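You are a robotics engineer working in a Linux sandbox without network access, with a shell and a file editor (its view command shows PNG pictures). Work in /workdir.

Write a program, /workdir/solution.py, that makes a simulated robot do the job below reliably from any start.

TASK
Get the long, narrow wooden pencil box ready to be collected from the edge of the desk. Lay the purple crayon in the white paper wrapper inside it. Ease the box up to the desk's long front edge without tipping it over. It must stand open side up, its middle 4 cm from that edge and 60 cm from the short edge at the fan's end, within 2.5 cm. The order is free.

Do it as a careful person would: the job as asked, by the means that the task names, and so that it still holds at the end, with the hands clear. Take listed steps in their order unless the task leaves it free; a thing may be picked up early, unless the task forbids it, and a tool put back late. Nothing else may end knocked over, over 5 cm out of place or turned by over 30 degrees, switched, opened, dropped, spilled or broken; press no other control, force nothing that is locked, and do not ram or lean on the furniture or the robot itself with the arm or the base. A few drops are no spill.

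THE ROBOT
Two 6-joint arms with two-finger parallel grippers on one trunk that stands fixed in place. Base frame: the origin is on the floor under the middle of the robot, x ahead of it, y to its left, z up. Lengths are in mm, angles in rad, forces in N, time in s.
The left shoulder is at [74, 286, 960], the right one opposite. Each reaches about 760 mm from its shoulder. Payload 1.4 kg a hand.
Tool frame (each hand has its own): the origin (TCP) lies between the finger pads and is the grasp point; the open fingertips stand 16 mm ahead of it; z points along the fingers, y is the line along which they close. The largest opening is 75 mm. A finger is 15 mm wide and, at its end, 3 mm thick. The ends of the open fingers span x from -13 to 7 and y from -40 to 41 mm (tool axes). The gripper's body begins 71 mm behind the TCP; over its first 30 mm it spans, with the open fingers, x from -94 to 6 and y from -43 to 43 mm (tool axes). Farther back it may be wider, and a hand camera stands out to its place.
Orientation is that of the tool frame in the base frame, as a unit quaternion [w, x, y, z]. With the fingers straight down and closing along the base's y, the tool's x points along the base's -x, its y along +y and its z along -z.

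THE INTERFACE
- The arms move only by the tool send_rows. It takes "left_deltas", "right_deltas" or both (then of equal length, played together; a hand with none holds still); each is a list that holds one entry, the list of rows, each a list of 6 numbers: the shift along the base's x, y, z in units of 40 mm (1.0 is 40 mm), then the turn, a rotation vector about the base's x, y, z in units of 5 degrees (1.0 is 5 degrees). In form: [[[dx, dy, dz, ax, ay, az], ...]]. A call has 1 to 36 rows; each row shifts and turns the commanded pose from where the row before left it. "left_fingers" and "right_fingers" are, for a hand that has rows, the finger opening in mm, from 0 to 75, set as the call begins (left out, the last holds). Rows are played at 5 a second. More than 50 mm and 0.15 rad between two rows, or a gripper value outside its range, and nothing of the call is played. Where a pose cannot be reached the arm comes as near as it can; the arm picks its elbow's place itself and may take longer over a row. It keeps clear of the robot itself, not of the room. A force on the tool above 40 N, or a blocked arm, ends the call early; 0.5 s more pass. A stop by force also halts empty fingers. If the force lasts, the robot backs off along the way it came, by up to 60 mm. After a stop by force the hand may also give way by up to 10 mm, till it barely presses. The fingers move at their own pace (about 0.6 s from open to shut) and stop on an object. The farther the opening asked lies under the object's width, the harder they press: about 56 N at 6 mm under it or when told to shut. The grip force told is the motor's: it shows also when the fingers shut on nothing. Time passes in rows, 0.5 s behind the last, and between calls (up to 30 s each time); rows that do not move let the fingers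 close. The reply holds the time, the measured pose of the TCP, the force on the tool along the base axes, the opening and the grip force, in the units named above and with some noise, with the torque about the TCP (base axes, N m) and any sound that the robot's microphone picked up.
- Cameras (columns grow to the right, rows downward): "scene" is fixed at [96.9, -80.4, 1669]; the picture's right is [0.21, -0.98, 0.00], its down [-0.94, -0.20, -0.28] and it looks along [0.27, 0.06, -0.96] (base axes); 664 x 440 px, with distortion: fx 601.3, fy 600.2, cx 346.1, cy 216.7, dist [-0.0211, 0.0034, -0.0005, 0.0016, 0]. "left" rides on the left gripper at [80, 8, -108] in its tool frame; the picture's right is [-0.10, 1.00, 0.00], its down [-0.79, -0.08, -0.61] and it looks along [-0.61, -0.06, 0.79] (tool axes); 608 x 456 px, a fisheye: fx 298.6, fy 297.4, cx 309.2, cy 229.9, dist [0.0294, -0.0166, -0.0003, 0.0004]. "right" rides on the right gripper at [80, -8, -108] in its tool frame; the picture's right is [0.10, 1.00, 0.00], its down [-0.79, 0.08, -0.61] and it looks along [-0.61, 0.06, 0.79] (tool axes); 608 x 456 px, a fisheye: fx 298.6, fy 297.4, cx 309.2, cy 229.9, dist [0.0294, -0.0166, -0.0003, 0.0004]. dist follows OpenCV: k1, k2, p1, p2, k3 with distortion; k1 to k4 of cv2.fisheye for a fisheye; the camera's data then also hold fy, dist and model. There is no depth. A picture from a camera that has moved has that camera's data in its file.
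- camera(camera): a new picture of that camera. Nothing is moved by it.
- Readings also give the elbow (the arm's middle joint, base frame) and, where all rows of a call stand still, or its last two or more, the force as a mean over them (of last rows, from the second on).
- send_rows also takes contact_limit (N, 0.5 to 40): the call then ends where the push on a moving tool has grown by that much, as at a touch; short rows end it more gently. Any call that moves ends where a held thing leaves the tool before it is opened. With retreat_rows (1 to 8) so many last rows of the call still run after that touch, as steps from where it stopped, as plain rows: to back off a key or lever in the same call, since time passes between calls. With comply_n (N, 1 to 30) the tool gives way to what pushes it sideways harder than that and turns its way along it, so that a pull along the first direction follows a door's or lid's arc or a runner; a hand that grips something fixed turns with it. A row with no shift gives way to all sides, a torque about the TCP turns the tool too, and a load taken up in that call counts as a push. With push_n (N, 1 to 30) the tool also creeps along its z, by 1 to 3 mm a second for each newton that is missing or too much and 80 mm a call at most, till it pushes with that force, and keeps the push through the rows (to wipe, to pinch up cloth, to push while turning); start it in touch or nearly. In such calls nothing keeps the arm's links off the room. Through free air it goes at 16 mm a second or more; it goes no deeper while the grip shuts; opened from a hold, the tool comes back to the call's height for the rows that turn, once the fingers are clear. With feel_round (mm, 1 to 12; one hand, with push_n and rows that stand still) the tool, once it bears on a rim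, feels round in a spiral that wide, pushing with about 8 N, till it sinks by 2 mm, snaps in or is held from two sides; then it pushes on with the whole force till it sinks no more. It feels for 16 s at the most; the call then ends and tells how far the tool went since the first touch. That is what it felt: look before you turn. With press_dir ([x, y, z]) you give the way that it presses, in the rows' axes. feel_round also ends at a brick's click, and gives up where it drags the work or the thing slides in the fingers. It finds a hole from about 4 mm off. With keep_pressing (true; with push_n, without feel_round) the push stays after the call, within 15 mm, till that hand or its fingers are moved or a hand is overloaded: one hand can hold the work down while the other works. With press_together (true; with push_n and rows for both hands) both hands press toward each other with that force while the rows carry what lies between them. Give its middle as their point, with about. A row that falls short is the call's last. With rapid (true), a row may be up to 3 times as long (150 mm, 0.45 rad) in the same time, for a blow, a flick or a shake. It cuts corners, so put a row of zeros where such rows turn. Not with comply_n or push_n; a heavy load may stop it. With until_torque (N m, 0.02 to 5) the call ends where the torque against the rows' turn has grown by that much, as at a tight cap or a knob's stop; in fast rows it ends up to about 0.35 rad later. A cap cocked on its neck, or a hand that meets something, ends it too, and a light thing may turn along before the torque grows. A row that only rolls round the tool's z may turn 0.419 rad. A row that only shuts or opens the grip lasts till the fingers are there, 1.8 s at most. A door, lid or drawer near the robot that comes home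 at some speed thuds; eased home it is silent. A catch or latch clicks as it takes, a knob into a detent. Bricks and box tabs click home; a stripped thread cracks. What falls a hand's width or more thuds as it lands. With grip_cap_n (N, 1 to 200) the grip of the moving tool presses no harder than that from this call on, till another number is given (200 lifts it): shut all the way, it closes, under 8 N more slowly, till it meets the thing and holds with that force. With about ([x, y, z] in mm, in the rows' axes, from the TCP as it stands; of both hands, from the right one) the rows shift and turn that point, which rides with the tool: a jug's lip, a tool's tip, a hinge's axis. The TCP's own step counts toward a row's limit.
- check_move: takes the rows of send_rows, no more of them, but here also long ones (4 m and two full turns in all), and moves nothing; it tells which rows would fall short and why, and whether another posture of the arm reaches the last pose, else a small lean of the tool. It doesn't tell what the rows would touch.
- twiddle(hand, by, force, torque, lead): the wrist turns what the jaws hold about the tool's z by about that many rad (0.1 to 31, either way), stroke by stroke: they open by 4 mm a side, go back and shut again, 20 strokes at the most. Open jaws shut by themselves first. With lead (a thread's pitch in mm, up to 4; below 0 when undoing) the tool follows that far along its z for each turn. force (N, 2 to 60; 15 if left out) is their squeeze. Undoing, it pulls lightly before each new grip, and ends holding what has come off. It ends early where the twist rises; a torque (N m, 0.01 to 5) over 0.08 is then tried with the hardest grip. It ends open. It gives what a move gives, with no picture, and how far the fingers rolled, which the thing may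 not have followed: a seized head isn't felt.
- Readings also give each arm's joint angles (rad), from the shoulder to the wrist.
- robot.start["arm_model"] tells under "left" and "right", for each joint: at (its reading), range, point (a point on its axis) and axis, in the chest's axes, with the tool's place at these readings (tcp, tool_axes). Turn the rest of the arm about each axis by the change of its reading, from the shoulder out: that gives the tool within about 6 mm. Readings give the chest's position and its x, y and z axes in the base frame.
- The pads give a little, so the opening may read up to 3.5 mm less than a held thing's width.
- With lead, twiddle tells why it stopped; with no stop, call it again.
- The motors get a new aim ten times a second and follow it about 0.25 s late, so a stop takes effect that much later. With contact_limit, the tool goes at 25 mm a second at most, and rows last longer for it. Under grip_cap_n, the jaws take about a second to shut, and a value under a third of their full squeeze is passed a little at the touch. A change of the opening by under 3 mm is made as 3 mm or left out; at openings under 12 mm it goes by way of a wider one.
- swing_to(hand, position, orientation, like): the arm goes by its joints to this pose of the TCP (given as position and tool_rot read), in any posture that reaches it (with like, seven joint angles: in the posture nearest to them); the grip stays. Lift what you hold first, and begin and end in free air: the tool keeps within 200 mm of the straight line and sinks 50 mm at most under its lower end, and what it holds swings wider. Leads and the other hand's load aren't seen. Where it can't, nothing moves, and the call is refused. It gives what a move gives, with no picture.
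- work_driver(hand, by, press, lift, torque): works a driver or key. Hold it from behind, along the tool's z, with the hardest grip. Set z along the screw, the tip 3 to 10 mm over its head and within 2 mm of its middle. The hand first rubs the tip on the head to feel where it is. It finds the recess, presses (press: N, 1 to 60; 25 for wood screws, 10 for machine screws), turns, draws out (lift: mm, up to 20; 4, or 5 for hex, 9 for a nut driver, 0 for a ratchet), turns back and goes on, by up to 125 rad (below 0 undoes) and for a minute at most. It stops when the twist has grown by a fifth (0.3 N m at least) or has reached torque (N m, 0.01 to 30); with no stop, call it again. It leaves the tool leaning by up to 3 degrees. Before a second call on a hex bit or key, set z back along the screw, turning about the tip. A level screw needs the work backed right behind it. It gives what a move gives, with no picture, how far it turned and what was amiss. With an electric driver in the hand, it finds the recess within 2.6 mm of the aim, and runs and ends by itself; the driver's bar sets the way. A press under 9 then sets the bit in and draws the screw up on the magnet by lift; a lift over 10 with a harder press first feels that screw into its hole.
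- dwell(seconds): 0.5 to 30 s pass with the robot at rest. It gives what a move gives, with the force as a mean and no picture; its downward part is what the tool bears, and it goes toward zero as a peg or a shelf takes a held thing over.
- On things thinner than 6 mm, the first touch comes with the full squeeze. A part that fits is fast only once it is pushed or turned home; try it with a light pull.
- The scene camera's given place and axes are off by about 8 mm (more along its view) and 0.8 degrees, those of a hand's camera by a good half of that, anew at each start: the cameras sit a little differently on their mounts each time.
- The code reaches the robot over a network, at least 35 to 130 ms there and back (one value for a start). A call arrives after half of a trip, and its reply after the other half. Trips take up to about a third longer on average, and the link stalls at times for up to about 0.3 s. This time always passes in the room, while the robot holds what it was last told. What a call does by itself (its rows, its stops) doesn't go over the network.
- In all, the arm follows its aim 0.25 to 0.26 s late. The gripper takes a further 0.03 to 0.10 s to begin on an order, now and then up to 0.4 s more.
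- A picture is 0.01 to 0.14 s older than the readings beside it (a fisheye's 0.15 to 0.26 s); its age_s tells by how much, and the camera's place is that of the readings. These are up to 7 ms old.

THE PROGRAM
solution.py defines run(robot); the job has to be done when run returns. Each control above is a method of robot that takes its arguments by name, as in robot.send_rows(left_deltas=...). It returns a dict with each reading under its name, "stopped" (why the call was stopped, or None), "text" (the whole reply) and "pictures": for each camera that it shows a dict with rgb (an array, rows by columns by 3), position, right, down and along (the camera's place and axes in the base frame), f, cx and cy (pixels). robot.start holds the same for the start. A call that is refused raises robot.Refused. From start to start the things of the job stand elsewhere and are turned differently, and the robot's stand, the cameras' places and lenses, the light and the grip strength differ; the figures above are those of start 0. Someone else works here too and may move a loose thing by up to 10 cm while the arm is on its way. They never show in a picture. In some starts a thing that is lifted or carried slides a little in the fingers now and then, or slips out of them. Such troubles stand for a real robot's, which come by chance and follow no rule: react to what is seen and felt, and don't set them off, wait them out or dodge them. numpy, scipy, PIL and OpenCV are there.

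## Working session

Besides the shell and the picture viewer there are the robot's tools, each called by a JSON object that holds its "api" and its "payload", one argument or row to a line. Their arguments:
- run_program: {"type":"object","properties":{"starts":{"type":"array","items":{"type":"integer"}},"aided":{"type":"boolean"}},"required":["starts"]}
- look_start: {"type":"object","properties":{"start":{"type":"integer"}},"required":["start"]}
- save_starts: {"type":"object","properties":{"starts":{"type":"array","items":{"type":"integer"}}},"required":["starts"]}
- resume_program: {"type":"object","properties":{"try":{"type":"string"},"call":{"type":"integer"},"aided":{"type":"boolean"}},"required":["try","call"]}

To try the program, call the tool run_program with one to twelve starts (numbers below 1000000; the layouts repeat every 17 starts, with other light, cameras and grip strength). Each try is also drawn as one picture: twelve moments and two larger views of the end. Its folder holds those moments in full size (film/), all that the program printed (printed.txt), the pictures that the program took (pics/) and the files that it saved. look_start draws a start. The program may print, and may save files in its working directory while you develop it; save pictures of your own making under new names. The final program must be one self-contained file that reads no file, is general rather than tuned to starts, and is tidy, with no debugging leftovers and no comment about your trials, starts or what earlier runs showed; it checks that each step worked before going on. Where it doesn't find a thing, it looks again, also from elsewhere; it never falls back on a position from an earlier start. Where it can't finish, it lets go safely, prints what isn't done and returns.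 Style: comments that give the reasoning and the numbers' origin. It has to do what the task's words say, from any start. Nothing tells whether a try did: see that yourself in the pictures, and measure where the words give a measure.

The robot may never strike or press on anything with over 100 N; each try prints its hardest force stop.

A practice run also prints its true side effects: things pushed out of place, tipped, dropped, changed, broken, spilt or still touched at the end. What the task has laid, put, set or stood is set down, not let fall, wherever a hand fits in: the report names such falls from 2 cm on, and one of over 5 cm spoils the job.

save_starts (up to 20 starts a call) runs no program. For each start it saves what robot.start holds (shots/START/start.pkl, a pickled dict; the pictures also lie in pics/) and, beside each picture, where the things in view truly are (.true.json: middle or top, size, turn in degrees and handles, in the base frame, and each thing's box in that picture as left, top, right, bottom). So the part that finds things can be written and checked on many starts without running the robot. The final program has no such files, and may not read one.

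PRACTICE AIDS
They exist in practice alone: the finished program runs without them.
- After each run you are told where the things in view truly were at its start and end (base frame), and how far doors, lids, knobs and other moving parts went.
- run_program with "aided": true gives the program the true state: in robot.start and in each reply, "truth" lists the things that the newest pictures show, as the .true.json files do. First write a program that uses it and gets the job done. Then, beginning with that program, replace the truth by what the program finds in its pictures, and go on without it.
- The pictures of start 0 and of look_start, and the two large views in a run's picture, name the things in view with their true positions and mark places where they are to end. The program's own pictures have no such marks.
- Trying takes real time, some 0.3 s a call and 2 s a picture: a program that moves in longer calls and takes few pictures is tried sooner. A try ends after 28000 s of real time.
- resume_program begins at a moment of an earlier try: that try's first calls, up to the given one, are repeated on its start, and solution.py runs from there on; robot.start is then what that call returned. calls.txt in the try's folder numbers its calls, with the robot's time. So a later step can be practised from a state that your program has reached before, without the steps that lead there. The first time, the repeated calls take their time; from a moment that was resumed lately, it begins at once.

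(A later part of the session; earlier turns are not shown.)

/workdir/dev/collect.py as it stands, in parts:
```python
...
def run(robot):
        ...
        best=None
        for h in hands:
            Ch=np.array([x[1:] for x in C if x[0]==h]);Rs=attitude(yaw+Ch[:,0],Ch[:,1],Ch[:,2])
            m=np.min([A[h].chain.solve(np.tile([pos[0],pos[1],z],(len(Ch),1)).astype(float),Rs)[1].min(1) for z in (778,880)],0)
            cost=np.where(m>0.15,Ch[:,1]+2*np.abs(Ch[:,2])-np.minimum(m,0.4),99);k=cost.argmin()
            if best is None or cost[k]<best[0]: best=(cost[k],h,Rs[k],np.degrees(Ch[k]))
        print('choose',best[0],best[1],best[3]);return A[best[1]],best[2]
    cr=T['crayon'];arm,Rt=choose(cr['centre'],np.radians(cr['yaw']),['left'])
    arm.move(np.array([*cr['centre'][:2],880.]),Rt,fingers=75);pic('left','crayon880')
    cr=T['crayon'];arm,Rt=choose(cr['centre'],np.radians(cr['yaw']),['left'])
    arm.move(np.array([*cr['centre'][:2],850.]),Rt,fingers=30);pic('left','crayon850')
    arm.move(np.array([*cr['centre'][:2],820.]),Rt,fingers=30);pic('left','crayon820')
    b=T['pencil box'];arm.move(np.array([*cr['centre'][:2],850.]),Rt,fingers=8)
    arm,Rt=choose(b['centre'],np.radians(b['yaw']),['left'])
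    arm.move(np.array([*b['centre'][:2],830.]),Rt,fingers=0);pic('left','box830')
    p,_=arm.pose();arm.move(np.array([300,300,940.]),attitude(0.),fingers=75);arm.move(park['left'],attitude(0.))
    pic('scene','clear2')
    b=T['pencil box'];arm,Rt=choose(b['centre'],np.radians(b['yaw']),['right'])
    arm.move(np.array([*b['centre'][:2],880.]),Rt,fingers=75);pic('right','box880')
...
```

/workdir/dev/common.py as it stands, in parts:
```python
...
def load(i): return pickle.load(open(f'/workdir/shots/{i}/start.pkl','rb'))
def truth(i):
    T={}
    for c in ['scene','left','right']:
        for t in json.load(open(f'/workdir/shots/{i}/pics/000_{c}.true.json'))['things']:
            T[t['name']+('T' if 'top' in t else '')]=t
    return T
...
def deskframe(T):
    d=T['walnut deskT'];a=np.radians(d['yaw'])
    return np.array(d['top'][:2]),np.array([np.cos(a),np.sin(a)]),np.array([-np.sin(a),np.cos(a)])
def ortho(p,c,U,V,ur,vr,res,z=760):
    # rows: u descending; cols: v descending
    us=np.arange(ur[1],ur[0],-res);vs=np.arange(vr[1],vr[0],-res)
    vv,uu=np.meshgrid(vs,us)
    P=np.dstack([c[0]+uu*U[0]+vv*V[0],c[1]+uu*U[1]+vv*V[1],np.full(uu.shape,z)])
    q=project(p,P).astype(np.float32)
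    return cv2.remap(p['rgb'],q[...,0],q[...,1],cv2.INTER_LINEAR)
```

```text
right t 16.3 [ 250. -480. 1000.] err [1.9 3.4 0.9] [ 0.5 -0.6  0.6] F [-2.3, 3.0, -2.1] None 
choose -0.4 left [180.   0.   0.]
left t 19.5 [192. 182. 880.] err [-0.2  1.   1.3] [-0.6  0.8 -0.4] F [0.0, 1.7, 0.9] None 
choose -0.4 left [180.   0.   0.]
left t 20.8 [192. 182. 850.] err [ 2.2 -1.6 28.4] [-0.9  0.5 -0.1] F [0.6, 0.1, 1.0] None 
left t 21.8 [192. 182. 820.] err [ 1.6 -0.2 10.3] [-0.3 -0.5 -0.1] F [0.2, 0.1, 2.4] None 
left t 23.1 [192. 182. 850.] err [-4.5  4.  -5. ] [ 1.   0.7 -0.3] F [1.8, 1.4, -1.9] None 
choose -0.3864841469417766 left [180.   0.   0.]
left t 25.8 [356.  47. 830.] err [ 2.3 -5.4  4.5] [-0.5 -1.2 -0.4] F [-3.7, 2.7, 0.9] None 
left t 28.8 [300. 300. 940.] err [-0.2  1.6 -5.3] [0.1 1.5 0.9] F [1.0, -1.3, -0.8] None 
left t 31.2 [ 250.  480. 1000.] err [-0.8  0.4  2.7] [ 0.1 -0.6  0.2] F [-2.5, -2.5, -1.9] None 
choose -0.3191483097973311 right [180.   0.   0.]
right t 36.1 [356.  47. 880.] err [ 0.  -4.1  2.6] [ 0.1  0.2 -0.4] F [-6.0, -7.4, -0.1] None 
right t 37.5 [356.  47. 825.] err [3.  2.  3.2] [ 0.6 -0.3 -0.4] F [0.6, -1.0, 1.1] None

start 6: the program ran to its end; ended at 45 s after 28 calls; force stops 0; side effects: none; picture: runs/005_start6/film.png
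truly, at the start (base frame, mm): crayon middle [318.0, 194.0, 764.0], turned 76.0 degrees; pencil box top [398.0, -53.0, 764.0], turned 135.0 degrees; pencil box middle [398.0, -53.0, 775.0], turned 135.0 degrees; walnut desk top [389.0, 346.0, 760.0], turned 45.0 degrees; felt board eraser middle [435.0, 209.0, 776.0], turned 53.0 degrees; notepad middle [354.0, 297.0, 764.0], turned -43.0 degrees; winding key middle [480.0, 267.0, 796.0], turned to -0.0 degrees (shut 0.0, open 1440.0); music box lid middle [530.0, 318.0, 850.0], turned to -0.0 degrees (shut 0.0, open 100.0); music box middle [530.0, 318.0, 797.0], turned 45.0 degrees; reading record card middle [251.0, 399.0, 760.0], turned -45.0 degrees; coin middle [417.0, 403.0, 761.0], turned 45.0 degrees; coin middle [463.0, 414.0, 761.0], turned 75.0 degrees; tumbler middle [693.0, 240.0, 806.0], turned -45.0 degrees; coin middle [495.0, 452.0, 761.0], turned 105.0 degrees
truly, at the end (base frame, mm): crayon middle [247.0, 221.0, 764.0], turned 77.0 degrees; pencil box top [398.0, -53.0, 764.0], turned 135.0 degrees; pencil box middle [398.0, -53.0, 775.0], turned 135.0 degrees; walnut desk top [389.0, 346.0, 760.0], turned 45.0 degrees; rubber stamp middle [276.0, 530.0, 799.0], turned -33.0 degrees; reading record card middle [251.0, 399.0, 760.0], turned -45.0 degrees; coloured pencil middle [153.0, 527.0, 763.0], turned -135.0 degrees; dial middle [248.0, 658.0, 808.0], turned to 0.0 degrees (shut 0.0, open 355.0); felt board eraser middle [435.0, 209.0, 776.0], turned 53.0 degrees; ink pad middle [392.0, 505.0, 767.0], turned 45.0 degrees; reading timer middle [248.0, 658.0, 777.0], turned -45.0 degrees; coin middle [417.0, 403.0, 761.0], turned 45.0 degrees; ink pad lid middle [445.0, 558.0, 772.0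], turned to 180.0 degrees (shut 0.0, open 180.0); notepad middle [354.0, 297.0, 764.0], turned -43.0 degrees; coin middle [463.0, 414.0, 761.0], turned 75.0 degrees; winding key middle [480.0, 267.0, 796.0], turned to -0.0 degrees (shut 0.0, open 1440.0)
truly, parts that move: winding key turns from 0 (shut) to 1440 (open) degrees: -0 at the start, -0 to -0 on the way, -0 at the end; music box lid turns from 0 (shut) to 100 (open) degrees: -0 at the start, -0 to -0 on the way, -0 at the end; ink pad lid turns from 0 (shut) to 180 (open) degrees: 180 at the start, 180 to 180 on the way, 180 at the end; dial turns from 0 (shut) to 355 (open) degrees: 0 at the start, 0 to 0 on the way, 0 at the end
left t 3.6 [ 250.  480. 1000.] err [-1.2  0.6  0. ] [0.5 0.1 0.3] F [-2.7, -1.6, -1.8] None 
right t 7.1 [ 250. -480. 1000.] err [-1.  -0.1  1.6] [-0.5  0.  -0.1] F [-1.3, 2.1, -1.4] None 
survey 4 [-655. -592.  322.]
right t 10.2 [ 419. -451. 1008.] err [-1.3 -0.6  0.2] [-0.2  0.3 -0.5] F [-4.5, 2.5, -3.2] None 
survey 0 [-560. -500.  330.]
right t 12.5 [ 410. -329.  998.] err [ 4.4  0.8 -2.8] [0.9 0.4 1.1] F [3.9, -0.7, 1.9] None 
survey 0 [-700. -560.  330.]
right t 14.7 [ 382. -471. 1026.] err [-3.5 -0.3  4.1] [-0.5 -0.3 -1.1] F [-3.5, 3.0, -4.1] None 
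right t 17.5 [ 250. -480. 1000.] err [ 2.8  1.  -3.8] [ 0.8 -0.2  1. ] F [2.3, -0.4, 0.8] None 
choose -0.4 left [0. 0. 0.]
left t 21.1 [318. 194. 880.] err [1.2 0.7 3.8] [-0.3 -0.5 -0.5] F [-0.9, 0.5, 0.5] None 
choose -0.4 left [0. 0. 0.]
left t 22.7 [318. 194. 850.] err [ 1.1 -0.3  1.1] [-0.1 -0.2  0.1] F [-0.3, 0.2, 2.5] None 
left t 24.3 [318. 194. 820.] err [ 0.   0.  -1.4] [-0.1 -0.1  0.2] F [0.6, 1.3, 1.4] None 
left t 25.9 [318. 194. 850.] err [-4.2  0.8 -6.1] [ 0.3  0.9 -0.1] F [-0.7, 0.7, -1.5] None 
choose -0.1410894322940113 left [180.  10.   0.]
left t 31.0 [398. -53. 830.] err [6.4 1.1 7.6] [-0.9 -0.3  0.5] F [-5.3, 5.7, -0.6] None 
left t 34.8 [300. 300. 940.] err [ 0.6 -2.5 -6.9] [ 0.   0.1 -0.3] F [2.8, -1.2, 1.0] None 
left t 37.2 [ 250.  480. 1000.] err [-3.4 -0.7  3.7] [ 0.1  0.5 -0.3] F [-1.1, -2.6, -0.8] None 
choose -0.4 right [0. 0. 0.]
right t 42.9 [398. -53. 880.] err [-1.7 -2.6  4.3] [ 0.5 -0.5 -1.1] F [-3.5, -4.3, -1.2] None 
right t 44.5 [398. -53. 825.] err [1.9 3.2 1.9] [ 0.2 -0.2 -0.4] F [-2.9, -2.8, 1.3] None

start 7: the program ran to its end; ended at 39 s after 28 calls; force stops 0; side effects: none; picture: runs/005_start7/film.png
truly, at the start (base frame, mm): crayon middle [312.0, 194.0, 764.0], turned 90.0 degrees; pencil box top [420.0, 45.0, 764.0], turned 135.0 degrees; pencil box middle [420.0, 45.0, 775.0], turned 135.0 degrees; walnut desk top [318.0, 417.0, 760.0], turned 45.0 degrees; felt board eraser middle [364.0, 279.0, 776.0], turned 53.0 degrees; winding key middle [409.0, 338.0, 796.0], turned to -0.0 degrees (shut 0.0, open 1440.0); music box lid middle [459.0, 388.0, 850.0], turned to -0.0 degrees (shut 0.0, open 100.0); notepad middle [283.0, 368.0, 764.0], turned -43.0 degrees; music box middle [460.0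, 389.0, 797.0], turned 45.0 degrees; coin middle [347.0, 474.0, 761.0], turned 45.0 degrees; coin middle [393.0, 484.0, 761.0], turned 75.0 degrees; reading record card middle [180.0, 470.0, 760.0], turned -45.0 degrees; tumbler middle [622.0, 311.0, 806.0], turned -45.0 degrees; coin middle [424.0, 523.0, 761.0], turned 105.0 degrees; ink pad middle [321.0, 576.0, 767.0], turned 45.0 degrees; water jug middle [658.0, 474.0, 865.0], turned 45.0 degrees
truly, at the end (base frame, mm): crayon middle [312.0, 194.0, 764.0], turned 90.0 degrees; pencil box top [420.0, 45.0, 764.0], turned 135.0 degrees; pencil box middle [420.0, 45.0, 775.0], turned 135.0 degrees; felt board eraser middle [364.0, 279.0, 776.0], turned 53.0 degrees; notepad middle [283.0, 368.0, 764.0], turned -43.0 degrees; music box lid middle [459.0, 388.0, 850.0], turned to -0.0 degrees (shut 0.0, open 100.0); checked duster middle [686.0, 108.0, 763.0], its own corners [[680.0, -139.0, 763.0], [914.0, 89.0, 764.0], [696.0, 331.0, 765.0], [463.0, 103.0, 764.0]], 100% lying open; winding key middle [409.0, 338.0, 796.0], turned to -0.0 degrees (shut 0.0, open 1440.0); music box middle [460.0, 389.0, 797.0], turned 45.0 degrees; money box lid middle [499.0, 626.0, 843.0], turned to -0.0 degrees (shut 0.0, open 110.0); tumbler middle [622.0, 311.0, 806.0], turned -45.0 degrees; money box middle [502.0, 629.0, 800.0], turned 45.0 degrees; coloured pencil middle [410.0, 765.0, 828.0], turned 134.0 degrees; coloured pencil middle [416.0, 772.0, 828.0], turned 135.0 degrees; coloured pencil middle [423.0, 778.0, 828.0], turned 135.0 degrees; pen pot middle [424.0, 764.0, 809.0], turned -45.0 degrees
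truly, parts that move: winding key turns from 0 (shut) to 1440 (open) degrees: -0 at the start, -0 to -0 on the way, -0 at the end; music box lid turns from 0 (shut) to 100 (open) degrees: -0 at the start, -0 to -0 on the way, -0 at the end; ink pad lid turns from 0 (shut) to 180 (open) degrees: 180 at the start, 180 to 180 on the way, 180 at the end; top desk drawer slides from 0 (shut) to 360 (open) mm: 0 at the start, 0 to 0 on the way, 0 at the end; money box lid turns from 0 (shut) to 110 (open) degrees: -0 at the start, -0 to -0 on the way, -0 at the end; dial turns from 0 (shut) to 355 (open) degrees: 0 at the start, 0 to 0 on the way, 0 at the end
left t 2.8 [ 250.  480. 1000.] err [ 0.7 -1.3  0.1] [0.2 0.2 0. ] F [-2.0, -2.3, -1.8] None 
right t 6.5 [ 250. -480. 1000.] err [-0.7  0.6 -1.6] [-0.6  0.  -0.1] F [-0.4, 1.9, -0.9] None 
survey 0 [-650. -640.  330.]
right t 9.3 [ 385. -410. 1016.] err [ 0.2 -2.5  2. ] [-0.2  0.2 -0.3] F [-4.1, 0.9, -2.2] None 
survey 0 [-560. -500.  330.]
right t 11.5 [ 339. -258.  998.] err [ 0.9  2.3 -1.4] [1.  0.5 0.4] F [2.9, -1.0, 1.4] None 
survey 0 [-700. -560.  330.]
right t 13.5 [ 311. -400. 1026.] err [-1.2 -1.8 -3.5] [-0.5  0.2 -0.7] F [-1.4, 1.1, -2.3] None 
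right t 15.9 [ 250. -480. 1000.] err [0.8 3.2 3. ] [ 0.5 -0.8  0.9] F [-1.9, 2.0, -2.2] None 
choose -0.4 left [180.   0.   0.]
left t 19.9 [312. 194. 880.] err [-2.8  2.1 -0.1] [-0.3  0.5  0.5] F [-2.4, 1.4, -0.7] None 
choose -0.4 left [180.   0.   0.]
left t 21.4 [312. 194. 850.] err [ 4.4 -2.9  2.4] [-0.2 -0.5 -0.3] F [0.2, -0.4, 1.0] None 
left t 22.8 [312. 194. 820.] err [-0.4  1.   0.1] [-0.  -0.2 -0.2] F [-0.3, 0.6, 0.9] None 
left t 24.0 [312. 194. 850.] err [-5.   4.  -5.6] [ 0.8  1.1 -0.1] F [0.1, 0.2, -2.6] None 
choose -0.22546707480056707 left [180.  10.   0.]
left t 26.6 [420.  45. 830.] err [ 4.2 -0.7  6.6] [-0.4 -1.3  0.2] F [-1.7, 1.4, 0.1] None 
left t 29.8 [300. 300. 940.] err [ 1.3 -3.  -3.7] [ 0.5  0.6 -0.2] F [2.5, -1.1, -0.5] None 
left t 32.2 [ 250.  480. 1000.] err [-4.6  0.6 -0.3] [0.3 0.2 0.3] F [-2.4, -1.9, -1.1] None 
choose -0.05093414960113413 right [  0.   0. -10.]
right t 37.6 [420.  45. 880.] err [ 1.4 -5.4  4.1] [-0.  -0.9 -0.8] F [-4.4, -5.8, -0.9] None 
right t 39.0 [420.  45. 825.] err [2.  2.7 2.9] [ 0.2 -0.4 -0.1] F [0.8, 0.2, 1.6] None

start 8: the program ran to its end; ended at 39 s after 28 calls; force stops 0; side effects: none; picture: runs/005_start8/film.png
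truly, at the start (base frame, mm): crayon middle [314.0, 226.0, 764.0], turned 160.0 degrees; pencil box top [419.0, -55.0, 764.0], turned 135.0 degrees; pencil box middle [419.0, -55.0, 775.0], turned 135.0 degrees; walnut desk top [389.0, 346.0, 760.0], turned 45.0 degrees; rubber stamp middle [276.0, 530.0, 799.0], turned -33.0 degrees; reading record card middle [251.0, 399.0, 760.0], turned -45.0 degrees; ink pad middle [392.0, 505.0, 767.0], turned 45.0 degrees; coloured pencil middle [153.0, 527.0, 763.0], turned -135.0 degrees; coin middle [417.0, 403.0, 761.0], turned 45.0 degrees; dial middle [248.0, 658.0, 808.0], turned to 0.0 degrees (shut 0.0, open 355.0); notepad middle [354.0, 297.0, 764.0], turned -43.0 degrees; coloured pencil middle [139.0, 577.0, 763.0], turned -127.0 degrees; ink pad lid middle [445.0, 558.0, 772.0], turned to 180.0 degrees (shut 0.0, open 180.0); coin middle [463.0, 414.0, 761.0], turned 75.0 degrees; reading timer middle [248.0, 658.0, 777.0], turned -45.0 degrees; music box lid middle [530.0, 318.0, 850.0], turned to -0.0 degrees (shut 0.0, open 100.0)
truly, at the end (base frame, mm): crayon middle [314.0, 226.0, 764.0], turned 160.0 degrees; pencil box top [419.0, -55.0, 764.0], turned 135.0 degrees; pencil box middle [419.0, -55.0, 775.0], turned 135.0 degrees; walnut desk top [389.0, 346.0, 760.0], turned 45.0 degrees; rubber stamp middle [276.0, 530.0, 799.0], turned -33.0 degrees; reading record card middle [251.0, 399.0, 760.0], turned -45.0 degrees; coloured pencil middle [153.0, 527.0, 763.0], turned -135.0 degrees; felt board eraser middle [435.0, 209.0, 776.0], turned 53.0 degrees; dial middle [248.0, 658.0, 808.0], turned to 0.0 degrees (shut 0.0, open 355.0); ink pad middle [392.0, 505.0, 767.0], turned 45.0 degrees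; coloured pencil middle [139.0, 577.0, 763.0], turned -127.0 degrees; reading timer middle [248.0, 658.0, 777.0], turned -45.0 degrees; coin middle [417.0, 403.0, 761.0], turned 45.0 degrees; coloured pencil middle [100.0, 595.0, 763.0], turned -138.0 degrees; notepad middle [354.0, 297.0, 764.0], turned -43.0 degrees; ink pad lid middle [445.0, 558.0, 772.0], turned to 180.0 degrees (shut 0.0, open 180.0)
truly, parts that move: dial turns from 0 (shut) to 355 (open) degrees: 0 at the start, 0 to 0 on the way, 0 at the end; ink pad lid turns from 0 (shut) to 180 (open) degrees: 180 at the start, 180 to 180 on the way, 180 at the end; music box lid turns from 0 (shut) to 100 (open) degrees: -0 at the start, -0 to -0 on the way, -0 at the end; winding key turns from 0 (shut) to 1440 (open) degrees: -0 at the start, -0 to -0 on the way, -0 at the end
left t 1.4 [ 250.  480. 1000.] err [-0.3  0.   0.1] [-0.1  0.6  0.1] F [1.2, -0.3, -0.1] None 
right t 5.0 [ 250. -480. 1000.] err [-2.5  0.2 -1.1] [-0.3  0.1 -0.1] F [-2.0, 2.8, -2.1] None 
survey 4 [-655. -592.  322.]
right t 8.0 [ 419. -451. 1008.] err [-0.5 -3.1  1.2] [-0.2 -0.  -0.3] F [-5.3, 2.6, -2.1] None 
survey 0 [-560. -500.  330.]
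right t 10.2 [ 410. -329.  998.] err [ 3.7  2.5 -2. ] [0.8 0.5 0.5] F [5.8, -0.3, 3.4] None 
survey 0 [-700. -560.  330.]
right t 12.5 [ 382. -471. 1026.] err [-2.  -0.2  1.8] [-0.6 -0.2 -0.5] F [-1.5, 2.3, -1.6] None 
right t 15.0 [ 250. -480. 1000.] err [ 4.5 -0.2 -1.8] [ 0.8 -0.5  0.5] F [3.6, -2.2, 1.9] None 
choose -0.4 left [180.   0.   0.]
left t 18.1 [314. 226. 880.] err [-2.6  0.8  0.4] [-0.3 -0.3 -0. ] F [-2.8, 1.5, -0.5] None 
choose -0.4 left [180.   0.   0.]
left t 19.6 [314. 226. 850.] err [ 4.2 -1.5  3.1] [-0.3 -0.9 -0. ] F [0.7, 0.7, 1.1] None 
left t 21.1 [314. 226. 820.] err [ 0.1  0.5 -0.8] [0.2 0.2 0.2] F [-2.5, 0.1, 1.8] None 
left t 22.9 [314. 226. 850.] err [-4.2  1.8 -6.3] [ 0.5  1.3 -0. ] F [0.8, 0.2, -2.3] None 
choose -0.05093414960113413 left [180.  20.   0.]
left t 26.1 [419. -55. 830.] err [ 4.2 -1.   9.3] [-0.9 -1.3  0.4] F [0.0, -0.1, 0.9] None 
left t 29.9 [300. 300. 940.] err [-1.5  0.9 -8.9] [ 0.1  1.  -0.5] F [2.5, -0.4, -0.8] None 
left t 32.3 [ 250.  480. 1000.] err [-1.5 -1.1  2.4] [ 0.1 -0.3  0. ] F [-1.3, -1.6, -1.9] None 
choose -0.4 right [0. 0. 0.]
right t 37.8 [419. -55. 880.] err [-3.1 -0.8  2.8] [ 0.6 -0.6 -0.7] F [-3.2, -2.5, -0.5] None 
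right t 39.3 [419. -55. 825.] err [2.  2.8 3.8] [ 0.3 -0.2 -0.1] F [0.9, -0.5, 1.2] None

start 9: the program ran to its end; ended at 37 s after 28 calls; force stops 0; side effects: none; picture: runs/005_start9/film.png
truly, at the start (base frame, mm): crayon middle [370.0, 148.0, 764.0], turned 120.0 degrees; pencil box top [448.0, -43.0, 764.0], turned 135.0 degrees; pencil box middle [448.0, -43.0, 775.0], turned 135.0 degrees; walnut desk top [389.0, 346.0, 760.0], turned 45.0 degrees; rubber stamp middle [276.0, 530.0, 799.0], turned -33.0 degrees; reading record card middle [251.0, 399.0, 760.0], turned -45.0 degrees; ink pad middle [392.0, 505.0, 767.0], turned 45.0 degrees; coloured pencil middle [153.0, 527.0, 763.0], turned -135.0 degrees; coin middle [417.0, 403.0, 761.0], turned 45.0 degrees; dial middle [248.0, 658.0, 808.0], turned to 0.0 degrees (shut 0.0, open 355.0); notepad middle [354.0, 297.0, 764.0], turned -43.0 degrees; coloured pencil middle [139.0, 577.0, 763.0], turned -127.0 degrees; reading timer middle [248.0, 658.0, 777.0], turned -45.0 degrees; ink pad lid middle [445.0, 558.0, 772.0], turned to 180.0 degrees (shut 0.0, open 180.0); coin middle [463.0, 414.0, 761.0], turned 75.0 degrees; coloured pencil middle [100.0, 595.0, 763.0], turned -138.0 degrees
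truly, at the end (base frame, mm): crayon middle [370.0, 148.0, 764.0], turned 120.0 degrees; pencil box top [448.0, -43.0, 764.0], turned 135.0 degrees; pencil box middle [448.0, -43.0, 775.0], turned 135.0 degrees; walnut desk top [389.0, 346.0, 760.0], turned 45.0 degrees; rubber stamp middle [276.0, 530.0, 799.0], turned -33.0 degrees; reading record card middle [251.0, 399.0, 760.0], turned -45.0 degrees; coloured pencil middle [153.0, 527.0, 763.0], turned -135.0 degrees; dial middle [248.0, 658.0, 808.0], turned to 0.0 degrees (shut 0.0, open 355.0); coloured pencil middle [139.0, 577.0, 763.0], turned -127.0 degrees; felt board eraser middle [435.0, 209.0, 776.0], turned 53.0 degrees; ink pad middle [392.0, 505.0, 767.0], turned 45.0 degrees; reading timer middle [248.0, 658.0, 777.0], turned -45.0 degrees; coloured pencil middle [100.0, 595.0, 763.0], turned -138.0 degrees; coin middle [417.0, 403.0, 761.0], turned 45.0 degrees; ink pad lid middle [445.0, 558.0, 772.0], turned to 180.0 degrees (shut 0.0, open 180.0); notepad middle [354.0, 297.0, 764.0], turned -43.0 degrees
truly, parts that move: dial turns from 0 (shut) to 355 (open) degrees: 0 at the start, 0 to 0 on the way, 0 at the end; ink pad lid turns from 0 (shut) to 180 (open) degrees: 180 at the start, 180 to 180 on the way, 180 at the end; winding key turns from 0 (shut) to 1440 (open) degrees: -0 at the start, -0 to -0 on the way, -0 at the end; music box lid turns from 0 (shut) to 100 (open) degrees: -0 at the start, -0 to -0 on the way, -0 at the end; money box lid turns from 0 (shut) to 110 (open) degrees: -0 at the start, -0 to -0 on the way, -0 at the end
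left t 1.4 [ 250.  480. 1000.] err [-0.9  0.1 -1.8] [0.5 0.  0.2] F [-2.0, -1.9, -2.3] None 
right t 4.9 [ 250. -480. 1000.] err [-2.3  0.6  0.9] [-0.6 -0.2  0.1] F [-2.4, 2.1, -1.4] None 
survey 4 [-655. -592.  322.]
right t 7.6 [ 419. -451. 1008.] err [ 0.2 -1.7  2.4] [-0.3  0.5 -0.5] F [-4.4, 2.4, -2.2] None 
survey 0 [-560. -500.  330.]
right t 9.6 [ 410. -329.  998.] err [ 1.2  2.2 -6.8] [0.8 0.8 0.5] F [-0.4, -0.5, -1.3] None 
survey 0 [-700. -560.  330.]
right t 11.8 [ 382. -471. 1026.] err [-0.4 -1.2  4.4] [-0.7 -0.4 -0.3] F [-1.9, 1.3, -1.4] None 
right t 14.2 [ 250. -480. 1000.] err [ 5.  -0.6 -0.7] [ 0.3 -0.6  0.8] F [4.0, -1.9, 1.9] None 
choose -0.4 left [180.   0.   0.]
left t 17.7 [370. 148. 880.] err [-0.8  3.1  3.4] [-0.4  0.4  0.4] F [-3.7, 2.5, -1.0] None 
choose -0.4 left [180.   0.   0.]
left t 19.1 [370. 148. 850.] err [ 4.  -3.1  3.5] [-0.6 -0.6 -0.4] F [0.0, 0.9, 1.3] None 
left t 20.5 [370. 148. 820.] err [-0.7  0.  -0.3] [ 0.4  0.2 -0.3] F [-0.4, 0.1, 2.0] None 
left t 21.9 [370. 148. 850.] err [ -3.7   2.5 -10.9] [ 0.9  1.3 -0.1] F [-0.1, 0.5, -1.5] None 
choose -0.05093414960113413 left [180.  20.   0.]
left t 24.4 [448. -43. 830.] err [ 1.2  0.6 10.3] [-0.4 -0.8 -0. ] F [-4.9, 3.8, 0.1] None 
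left t 28.0 [300. 300. 940.] err [ 3.2 -2.8 -5. ] [ 0.7 -0.2  0.3] F [3.8, -0.8, 0.5] None 
left t 30.4 [ 250.  480. 1000.] err [-4.2 -0.2  1.1] [0.5 0.3 0.1] F [-4.1, -4.9, -3.2] None 
choose -0.30580823501450416 right [0. 0. 0.]
right t 35.8 [448. -43. 880.] err [-1.9 -0.4  4.2] [ 0.6 -0.6 -1.5] F [-4.6, -4.0, -1.5] None 
right t 37.1 [448. -43. 825.] err [0.4 2.2 3.9] [ 0.2 -0.2  0.3] F [0.8, -0.6, 1.4] None

start 10: the program ran to its end; ended at 40 s after 28 calls; force stops 0; side effects: none; picture: runs/005_start10/film.png
truly, at the start (base frame, mm): crayon middle [386.0, 34.0, 764.0], turned 132.0 degrees; pencil box top [301.0, 35.0, 764.0], turned 135.0 degrees; pencil box middle [301.0, 35.0, 775.0], turned 135.0 degrees; walnut desk top [354.0, 382.0, 760.0], turned 45.0 degrees; felt board eraser middle [400.0, 244.0, 776.0], turned 53.0 degrees; winding key middle [444.0, 303.0, 796.0], turned to -0.0 degrees (shut 0.0, open 1440.0); notepad middle [318.0, 332.0, 764.0], turned -43.0 degrees; music box lid middle [495.0, 353.0, 850.0], turned to -0.0 degrees (shut 0.0, open 100.0); music box middle [495.0, 353.0, 797.0], turned 45.0 degrees; coin middle [382.0, 438.0, 761.0], turned 45.0 degrees; reading record card middle [216.0, 435.0, 760.0], turned -45.0 degrees; coin middle [428.0, 449.0, 761.0], turned 75.0 degrees; tumbler middle [658.0, 276.0, 806.0], turned -45.0 degrees; coin middle [460.0, 488.0, 761.0], turned 105.0 degrees
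truly, at the end (base frame, mm): crayon middle [386.0, 34.0, 764.0], turned 132.0 degrees; pencil box top [305.0, -37.0, 764.0], turned 135.0 degrees; pencil box middle [305.0, -37.0, 775.0], turned 135.0 degrees; walnut desk top [354.0, 382.0, 760.0], turned 45.0 degrees; rubber stamp middle [241.0, 566.0, 799.0], turned -33.0 degrees; reading record card middle [216.0, 435.0, 760.0], turned -45.0 degrees; ink pad middle [356.0, 540.0, 767.0], turned 45.0 degrees; coin middle [382.0, 438.0, 761.0], turned 45.0 degrees; notepad middle [318.0, 332.0, 764.0], turned -43.0 degrees; coloured pencil middle [117.0, 563.0, 763.0], turned -135.0 degrees; dial middle [212.0, 693.0, 808.0], turned to 0.0 degrees (shut 0.0, open 355.0); ink pad lid middle [410.0, 594.0, 772.0], turned to 180.0 degrees (shut 0.0, open 180.0); felt board eraser middle [400.0, 244.0, 776.0], turned 53.0 degrees; music box lid middle [495.0, 353.0, 850.0], turned to -0.0 degrees (shut 0.0, open 100.0); coloured pencil middle [103.0, 612.0, 763.0], turned -127.0 degrees; reading timer middle [212.0, 693.0, 777.0], turned -45.0 degrees
truly, parts that move: winding key turns from 0 (shut) to 1440 (open) degrees: -0 at the start, -0 to -0 on the way, -0 at the end; music box lid turns from 0 (shut) to 100 (open) degrees: -0 at the start, -0 to -0 on the way, -0 at the end; ink pad lid turns from 0 (shut) to 180 (open) degrees: 180 at the start, 180 to 180 on the way, 180 at the end; money box lid turns from 0 (shut) to 110 (open) degrees: -0 at the start, -0 to -0 on the way, -0 at the end; dial turns from 0 (shut) to 355 (open) degrees: 0 at the start, 0 to 0 on the way, 0 at the end
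left t 3.6 [ 250.  480. 1000.] err [0.4 0.3 0.1] [ 0.3  0.  -0.1] F [-1.1, -1.3, -2.1] None 
right t 6.9 [ 250. -480. 1000.] err [-4.8  1.2  1.3] [-0.2  0.5  0. ] F [-1.9, 4.2, -1.8] None 
survey 1 [-651. -629.  328.]
right t 9.7 [ 412. -438. 1014.] err [ 2.6 -3.4  1.7] [ 0.1 -0.2 -0.6] F [-8.1, 4.1, -5.7] None 
survey 0 [-560. -500.  330.]
right t 11.9 [ 375. -293.  998.] err [ 2.   2.4 -4. ] [0.5 0.9 0.9] F [5.0, -0.8, 2.0] None 
survey 0 [-700. -560.  330.]
right t 14.2 [ 347. -435. 1026.] err [-2.9 -0.4  0.4] [-0.3 -0.3 -0.5] F [-1.4, 1.2, -1.5] None 
right t 16.6 [ 250. -480. 1000.] err [4.8 1.5 3.1] [-0.3 -1.5  0.8] F [0.7, 0.0, 1.1] None 
choose -0.28378038087484714 left [180.   0.   0.]
left t 21.0 [386.  34. 880.] err [0.5 1.  1.7] [-0.8 -0.1  0.5] F [-4.9, 4.7, -1.1] None 
choose -0.28378038087484714 left [180.   0.   0.]
left t 22.4 [386.  34. 850.] err [ 2.1 -1.6  4.2] [-0.1  0.   0.4] F [-0.2, 0.9, 3.0] None 
left t 23.8 [386.  34. 820.] err [-0.3  0.5 -1.3] [ 0.1 -0.  -0.3] F [0.6, -1.4, 0.5] None 
left t 25.3 [386.  34. 850.] err [ -5.1   3.5 -14. ] [ 1.4  1.4 -0.4] F [1.3, 0.6, -1.2] None 
choose -0.29965533460988003 left [180.   0.   0.]
left t 27.0 [305. -37. 830.] err [ 2.4 -2.   6. ] [-0.2 -0.4 -0.2] F [-0.5, 1.0, -1.0] None 
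left t 30.5 [300. 300. 940.] err [-2.7 -1.5 -0.2] [ 0.2 -0.2  0.1] F [-0.1, -0.1, -1.5] None 
left t 32.8 [ 250.  480. 1000.] err [ 2.7 -1.2  2.9] [ 0.3 -0.7  0.1] F [-2.0, -2.1, -2.6] None 
choose -0.4 right [0. 0. 0.]
right t 38.3 [305. -37. 880.] err [-2.6 -1.5 -0.9] [-0.6 -0.6 -1.4] F [-2.4, -2.7, -0.3] None 
right t 39.7 [305. -37. 825.] err [0.2 2.6 3. ] [ 0.2 -0.7  0.3] F [-0.7, 0.9, 1.7] None

start 11: the program ran to its end; ended at 41 s after 28 calls; force stops 0; side effects: none; picture: runs/005_start11/film.png
truly, at the start (base frame, mm): crayon middle [313.0, 71.0, 764.0], turned -103.0 degrees; pencil box top [460.0, 20.0, 764.0], turned 135.0 degrees; pencil box middle [460.0, 20.0, 775.0], turned 135.0 degrees; walnut desk top [424.0, 382.0, 760.0], turned 45.0 degrees; felt board eraser middle [470.0, 244.0, 776.0], turned 53.0 degrees; notepad middle [389.0, 332.0, 764.0], turned -43.0 degrees; winding key middle [515.0, 303.0, 796.0], turned to -0.0 degrees (shut 0.0, open 1440.0); music box lid middle [565.0, 353.0, 850.0], turned to -0.0 degrees (shut 0.0, open 100.0); reading record card middle [286.0, 435.0, 760.0], turned -45.0 degrees; music box middle [566.0, 353.0, 797.0], turned 45.0 degrees; coin middle [453.0, 438.0, 761.0], turned 45.0 degrees; coin middle [499.0, 449.0, 761.0], turned 75.0 degrees
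truly, at the end (base frame, mm): crayon middle [313.0, 71.0, 764.0], turned -103.0 degrees; pencil box top [454.0, 82.0, 764.0], turned 135.0 degrees; pencil box middle [454.0, 82.0, 775.0], turned 135.0 degrees; felt board eraser middle [470.0, 244.0, 776.0], turned 53.0 degrees; winding key middle [515.0, 303.0, 796.0], turned to -0.0 degrees (shut 0.0, open 1440.0); rubber stamp middle [311.0, 566.0, 799.0], turned -33.0 degrees; notepad middle [389.0, 332.0, 764.0], turned -43.0 degrees; dial middle [283.0, 693.0, 808.0], turned to 0.0 degrees (shut 0.0, open 355.0); music box lid middle [565.0, 353.0, 850.0], turned to -0.0 degrees (shut 0.0, open 100.0); music box middle [566.0, 353.0, 797.0], turned 45.0 degrees; ink pad middle [427.0, 540.0, 767.0], turned 45.0 degrees; reading timer middle [283.0, 693.0, 777.0], turned -45.0 degrees; tumbler middle [728.0, 276.0, 806.0], turned -45.0 degrees; checked duster middle [792.0, 72.0, 763.0], its own corners [[786.0, -174.0, 763.0], [1020.0, 54.0, 764.0], [802.0, 296.0, 765.0], [569.0, 68.0, 764.0]], 100% lying open; ink pad lid middle [481.0, 594.0, 772.0], turned to 180.0 degrees (shut 0.0, open 180.0); sharpener crank middle [37.0, 741.0, 851.0], turned to 0.0 degrees (shut 0.0, open 360.0)
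truly, parts that move: winding key turns from 0 (shut) to 1440 (open) degrees: -0 at the start, -0 to -0 on the way, -0 at the end; music box lid turns from 0 (shut) to 100 (open) degrees: -0 at the start, -0 to -0 on the way, -0 at the end; dial turns from 0 (shut) to 355 (open) degrees: 0 at the start, 0 to 0 on the way, 0 at the end; ink pad lid turns from 0 (shut) to 180 (open) degrees: 180 at the start, 180 to 180 on the way, 180 at the end; sharpener crank turns from 0 (shut) to 360 (open) degrees: 0 at the start, 0 to 0 on the way, 0 at the end; money box lid turns from 0 (shut) to 110 (open) degrees: -0 at the start, -0 to -0 on the way, -0 at the end
left t 3.4 [ 250.  480. 1000.] err [-1.8 -0.8  0.9] [ 0.3 -0.1 -0.1] F [-1.2, -0.3, 0.9] None 
right t 6.9 [ 250. -480. 1000.] err [-2.6 -1.4 -0.8] [-0.7 -0.2 -0.1] F [-2.8, 2.9, -3.0] None 
survey 4 [-660. -592.  322.]
right t 9.7 [ 450. -419. 1008.] err [-0.5 -2.3  2.8] [-0.1  0.3 -0.3] F [-5.9, 1.8, -2.8] None 
survey 0 [-560. -500.  330.]
right t 11.8 [ 445. -293.  998.] err [ 1.7  3.6 -0.3] [0.7 0.2 1. ] F [-2.0, -0.9, -0.1] None 
survey 0 [-700. -560.  330.]
right t 14.0 [ 417. -435. 1026.] err [-1.2 -0.9 -6.9] [-0.   1.5 -0.8] F [-1.7, 0.8, -1.6] None 
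right t 16.4 [ 250. -480. 1000.] err [6.2 0.1 3.5] [-0.2 -0.9  1.3] F [2.2, -2.1, 1.8] None 
choose -0.4 left [0. 0. 0.]
left t 20.8 [313.  71. 880.] err [-0.4  2.5  1.2] [-0.1  0.2  0.8] F [-3.2, 3.1, -0.3] None 
choose -0.4 left [0. 0. 0.]
left t 22.2 [313.  71. 850.] err [ 2.7 -2.8  2.6] [-0.4 -0.  -0.1] F [-1.1, 0.3, 1.9] None 
left t 23.6 [313.  71. 820.] err [ 0.4 -1.1  1. ] [-0.  -0.2 -0.2] F [-0.1, 0.2, 2.1] None 
left t 24.9 [313.  71. 850.] err [ -4.2   4.9 -10.5] [ 1.3  1.  -0.2] F [0.5, 0.6, -2.7] None 
choose -0.22546707480056707 left [180.  10.   0.]
left t 27.9 [454.  82. 830.] err [ 2.  -5.3  7.3] [-0.  -1.2 -0.7] F [-4.5, 3.2, -0.5] None 
left t 30.9 [300. 300. 940.] err [ 4.1  1.6 -2.2] [0.5 0.2 0.1] F [3.8, -0.7, 0.2] None 
left t 33.2 [ 250.  480. 1000.] err [-6.1  1.6 -1.5] [0.3 0.3 0.9] F [-2.8, -1.9, -1.8] None 
choose 0.1626240529774749 right [  0.   0. -10.]
right t 38.8 [454.  82. 880.] err [-1.1 -1.6  8.8] [ 0.8 -0.7 -1.1] F [-1.6, -2.5, 0.2] None 
right t 40.7 [454.  82. 825.] err [-0.8  0.   0.2] [-0.1  0.1 -0.1] F [-1.2, -1.3, 1.2] None
```

```bash
cd /workdir/dev; cat >> common.py <<'E'
import glob
def log(i,run='005'):
    return pickle.load(open(glob.glob(f'/workdir/runs/{run}_start{i}/log.pkl')[0],'rb'))
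def get(L,tag,n=0): return [e for e in L if e['tag']==tag][n]
def grid(ims,c,out,rgb=True):
    H=max(i.shape[0] for i in ims);W=max(i.shape[1] for i in ims)
    r=(len(ims)+c-1)//c
    M=np.zeros((r*H,c*W,3),np.uint8)
    for k,im in enumerate(ims):
        if im.ndim==2: im=np.dstack([im]*3)
        M[k//c*H:k//c*H+im.shape[0],k%c*W:k%c*W+im.shape[1]]=np.clip(im,0,255)
    cv2.imwrite(out,M[:,:,::-1] if rgb else M)
E
python3 - <<'E'
from common import *
ims=[]
for i in (0,5):
    L=log(i)
    ims+=[get(L,'survey',k)['pic']['rgb'] for k in range(3)]
grid(ims,3,'m1.png')
ims=[]
for i in (0,5,2):
    L=log(i);T=truth(i);c,U,V=deskframe(T)
    for e in (get(L,'clear'),get(L,'survey',0)):
        ims.append(ortho(e['pic'],c,U,V,(-500,200),(-1100,400),1.6))
grid(ims,2,'m2.png')
E
```

```text
(no output)
```

View /workdir/dev/m1.png

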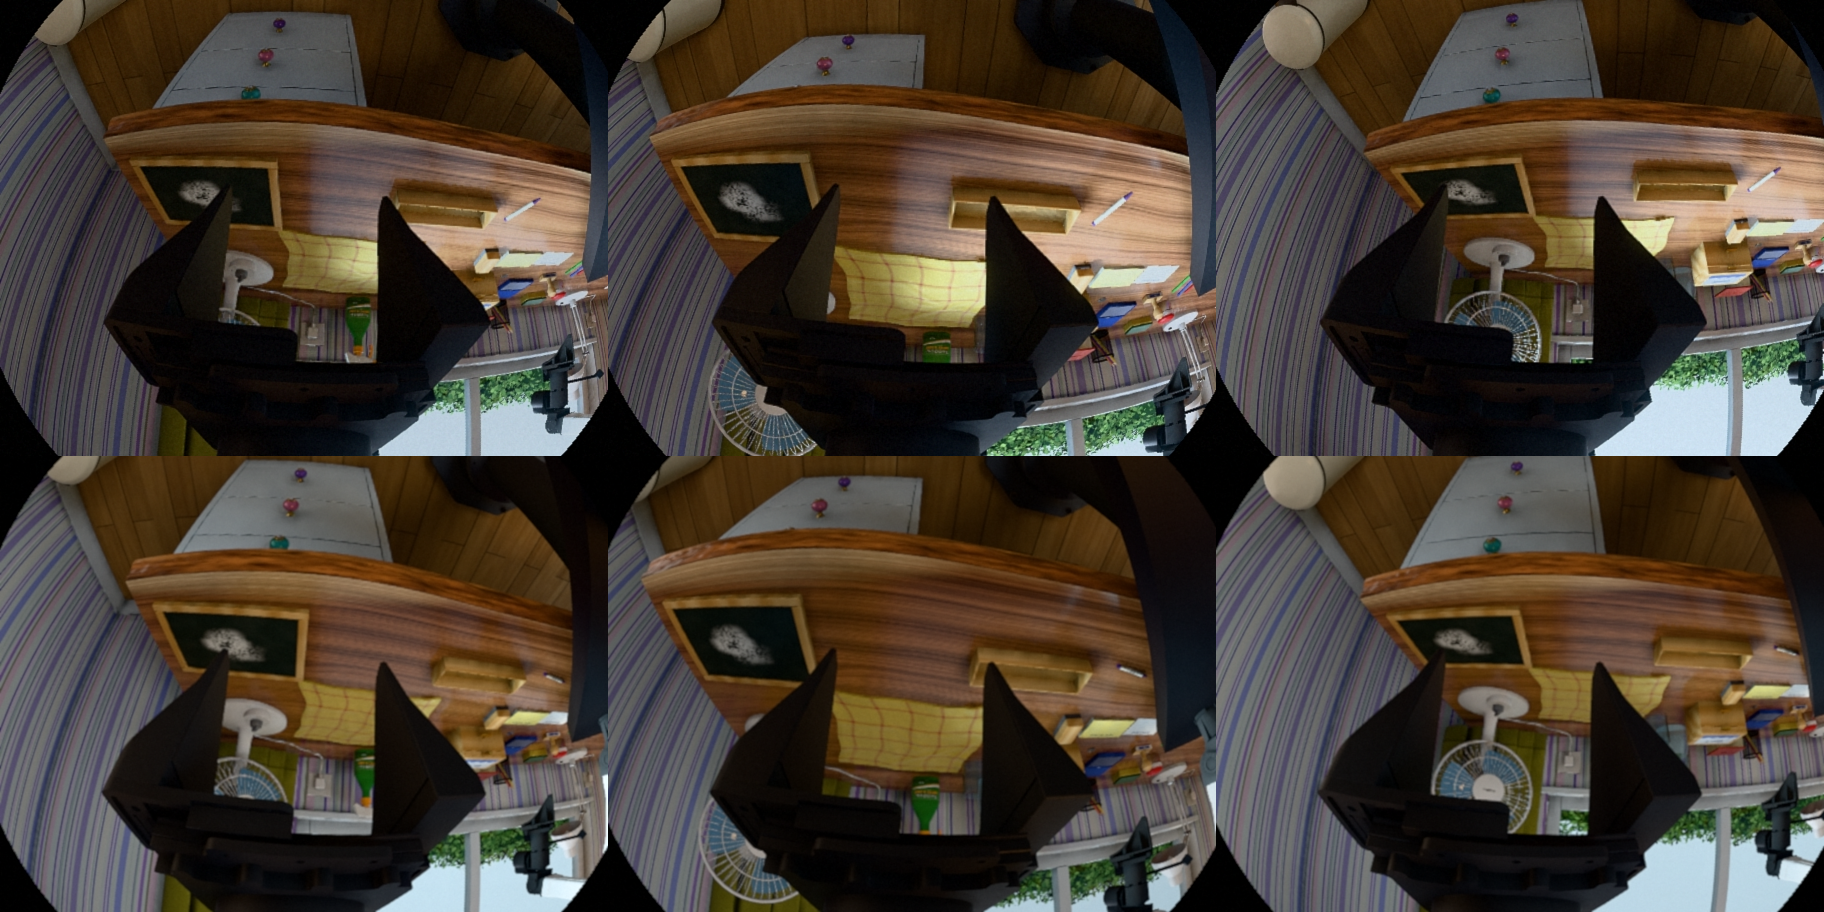

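View /workdir/dev/m2.png

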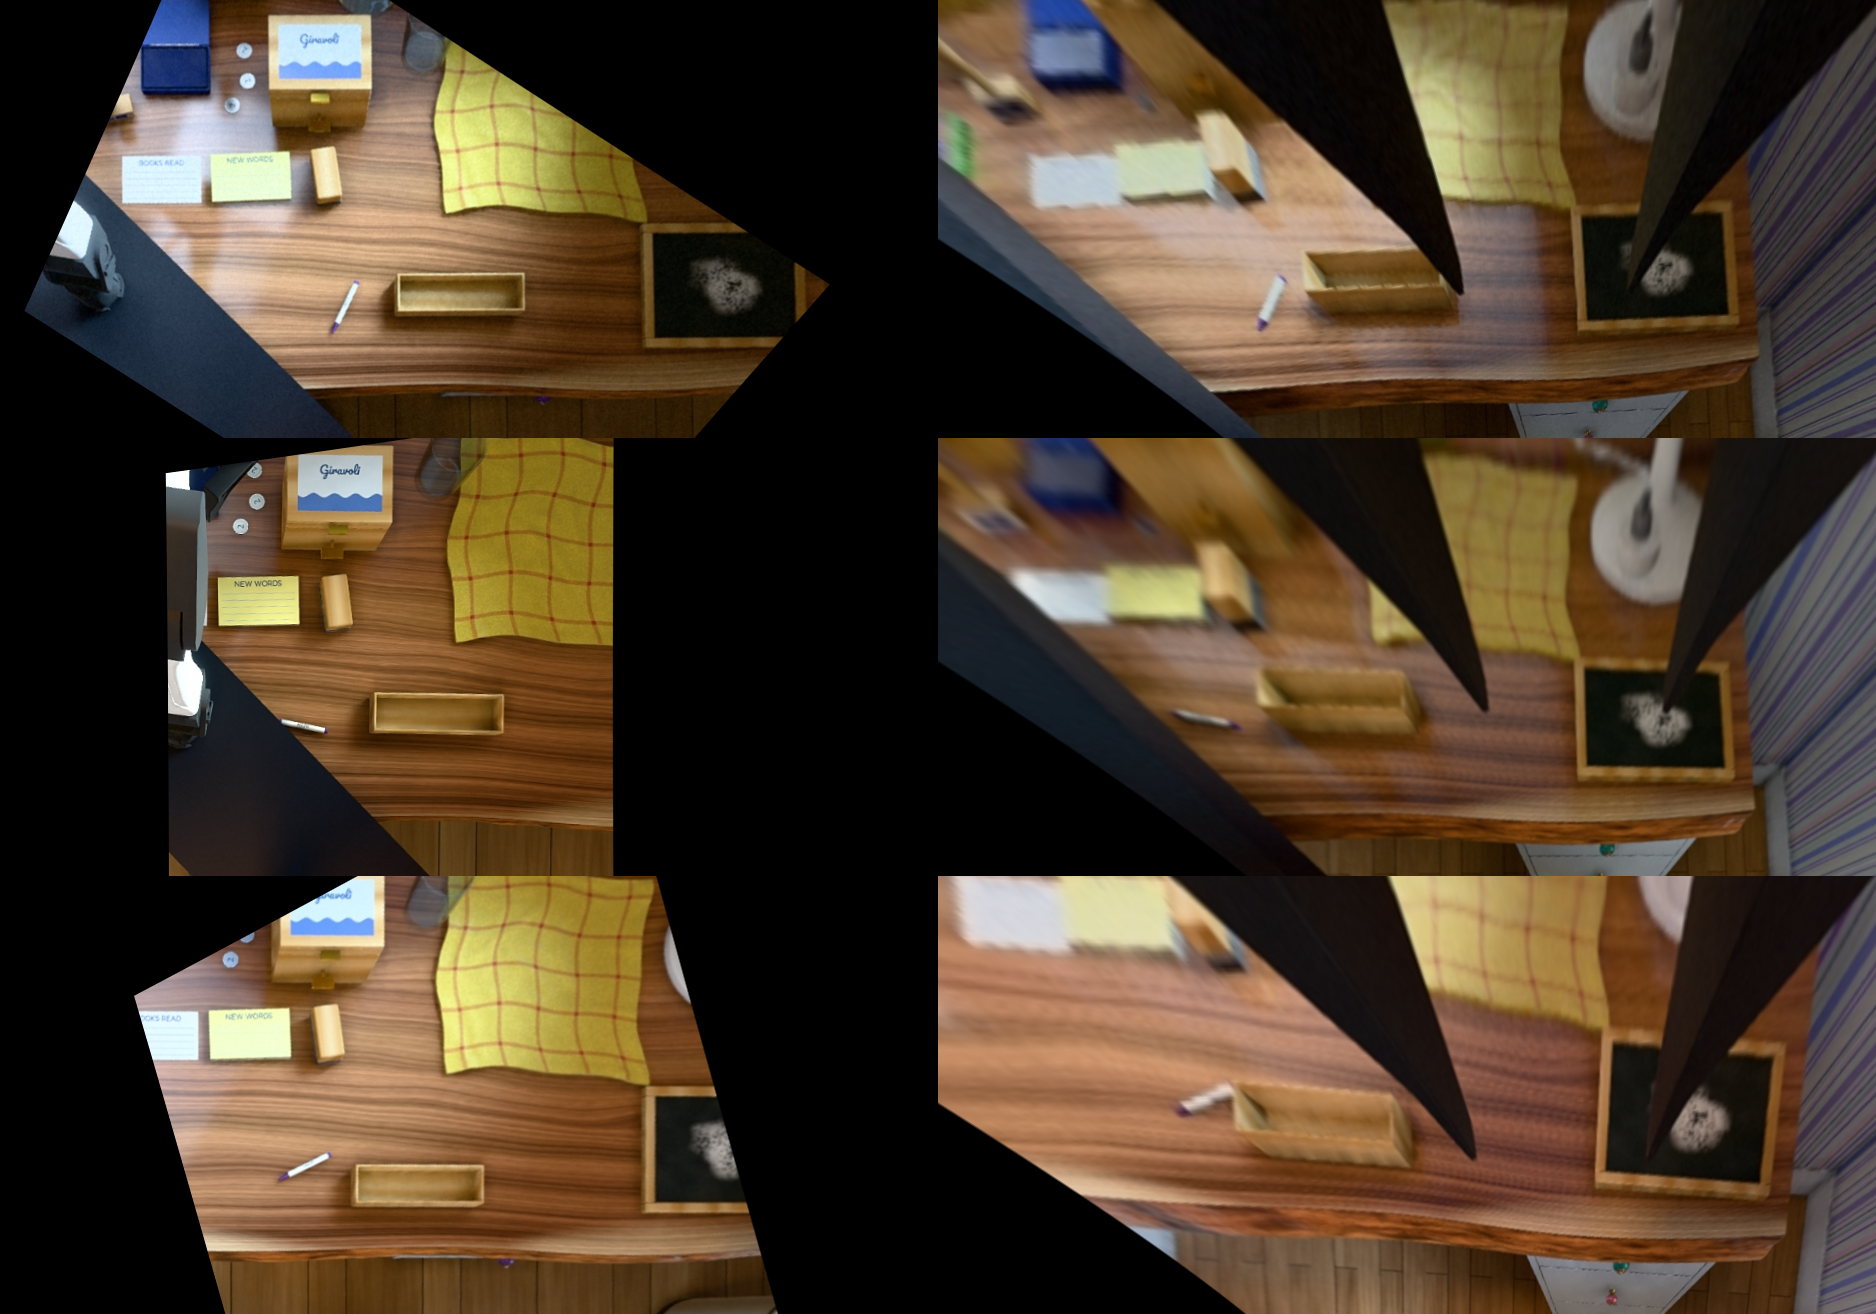

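```bash
cd /workdir/dev; python3 - <<'E'
from common import *
ims=[]
L=log(3)
for tag in ('crayon880','crayon850','box830'):
    im=get(L,tag)['pic']['rgb'][170:400,100:520]
    im=(255*(im/255.)**0.6).astype(np.uint8)
    im=cv2.resize(im,None,fx=2.2,fy=2.2,interpolation=cv2.INTER_CUBIC)
    for x in range(100,520,20): cv2.putText(im,str(x),(int((x-100+.5)*2.2)-12,10),0,0.35,(0,255,0));cv2.line(im,(int((x-100+.5)*2.2),12),(int((x-100+.5)*2.2),18),(0,255,0))
    for y in range(180,400,20):
        cv2.putText(im,str(y),(0,int((y-170+.5)*2.2)+3),0,0.35,(0,255,0))
        for x in range(120,520,20): cv2.circle(im,(int((x-100+.5)*2.2),int((y-170+.5)*2.2)),1,(0,255,0),-1)
    ims.append(im)
grid(ims,2,'m1.png')
E
```

```text
(no output)
```

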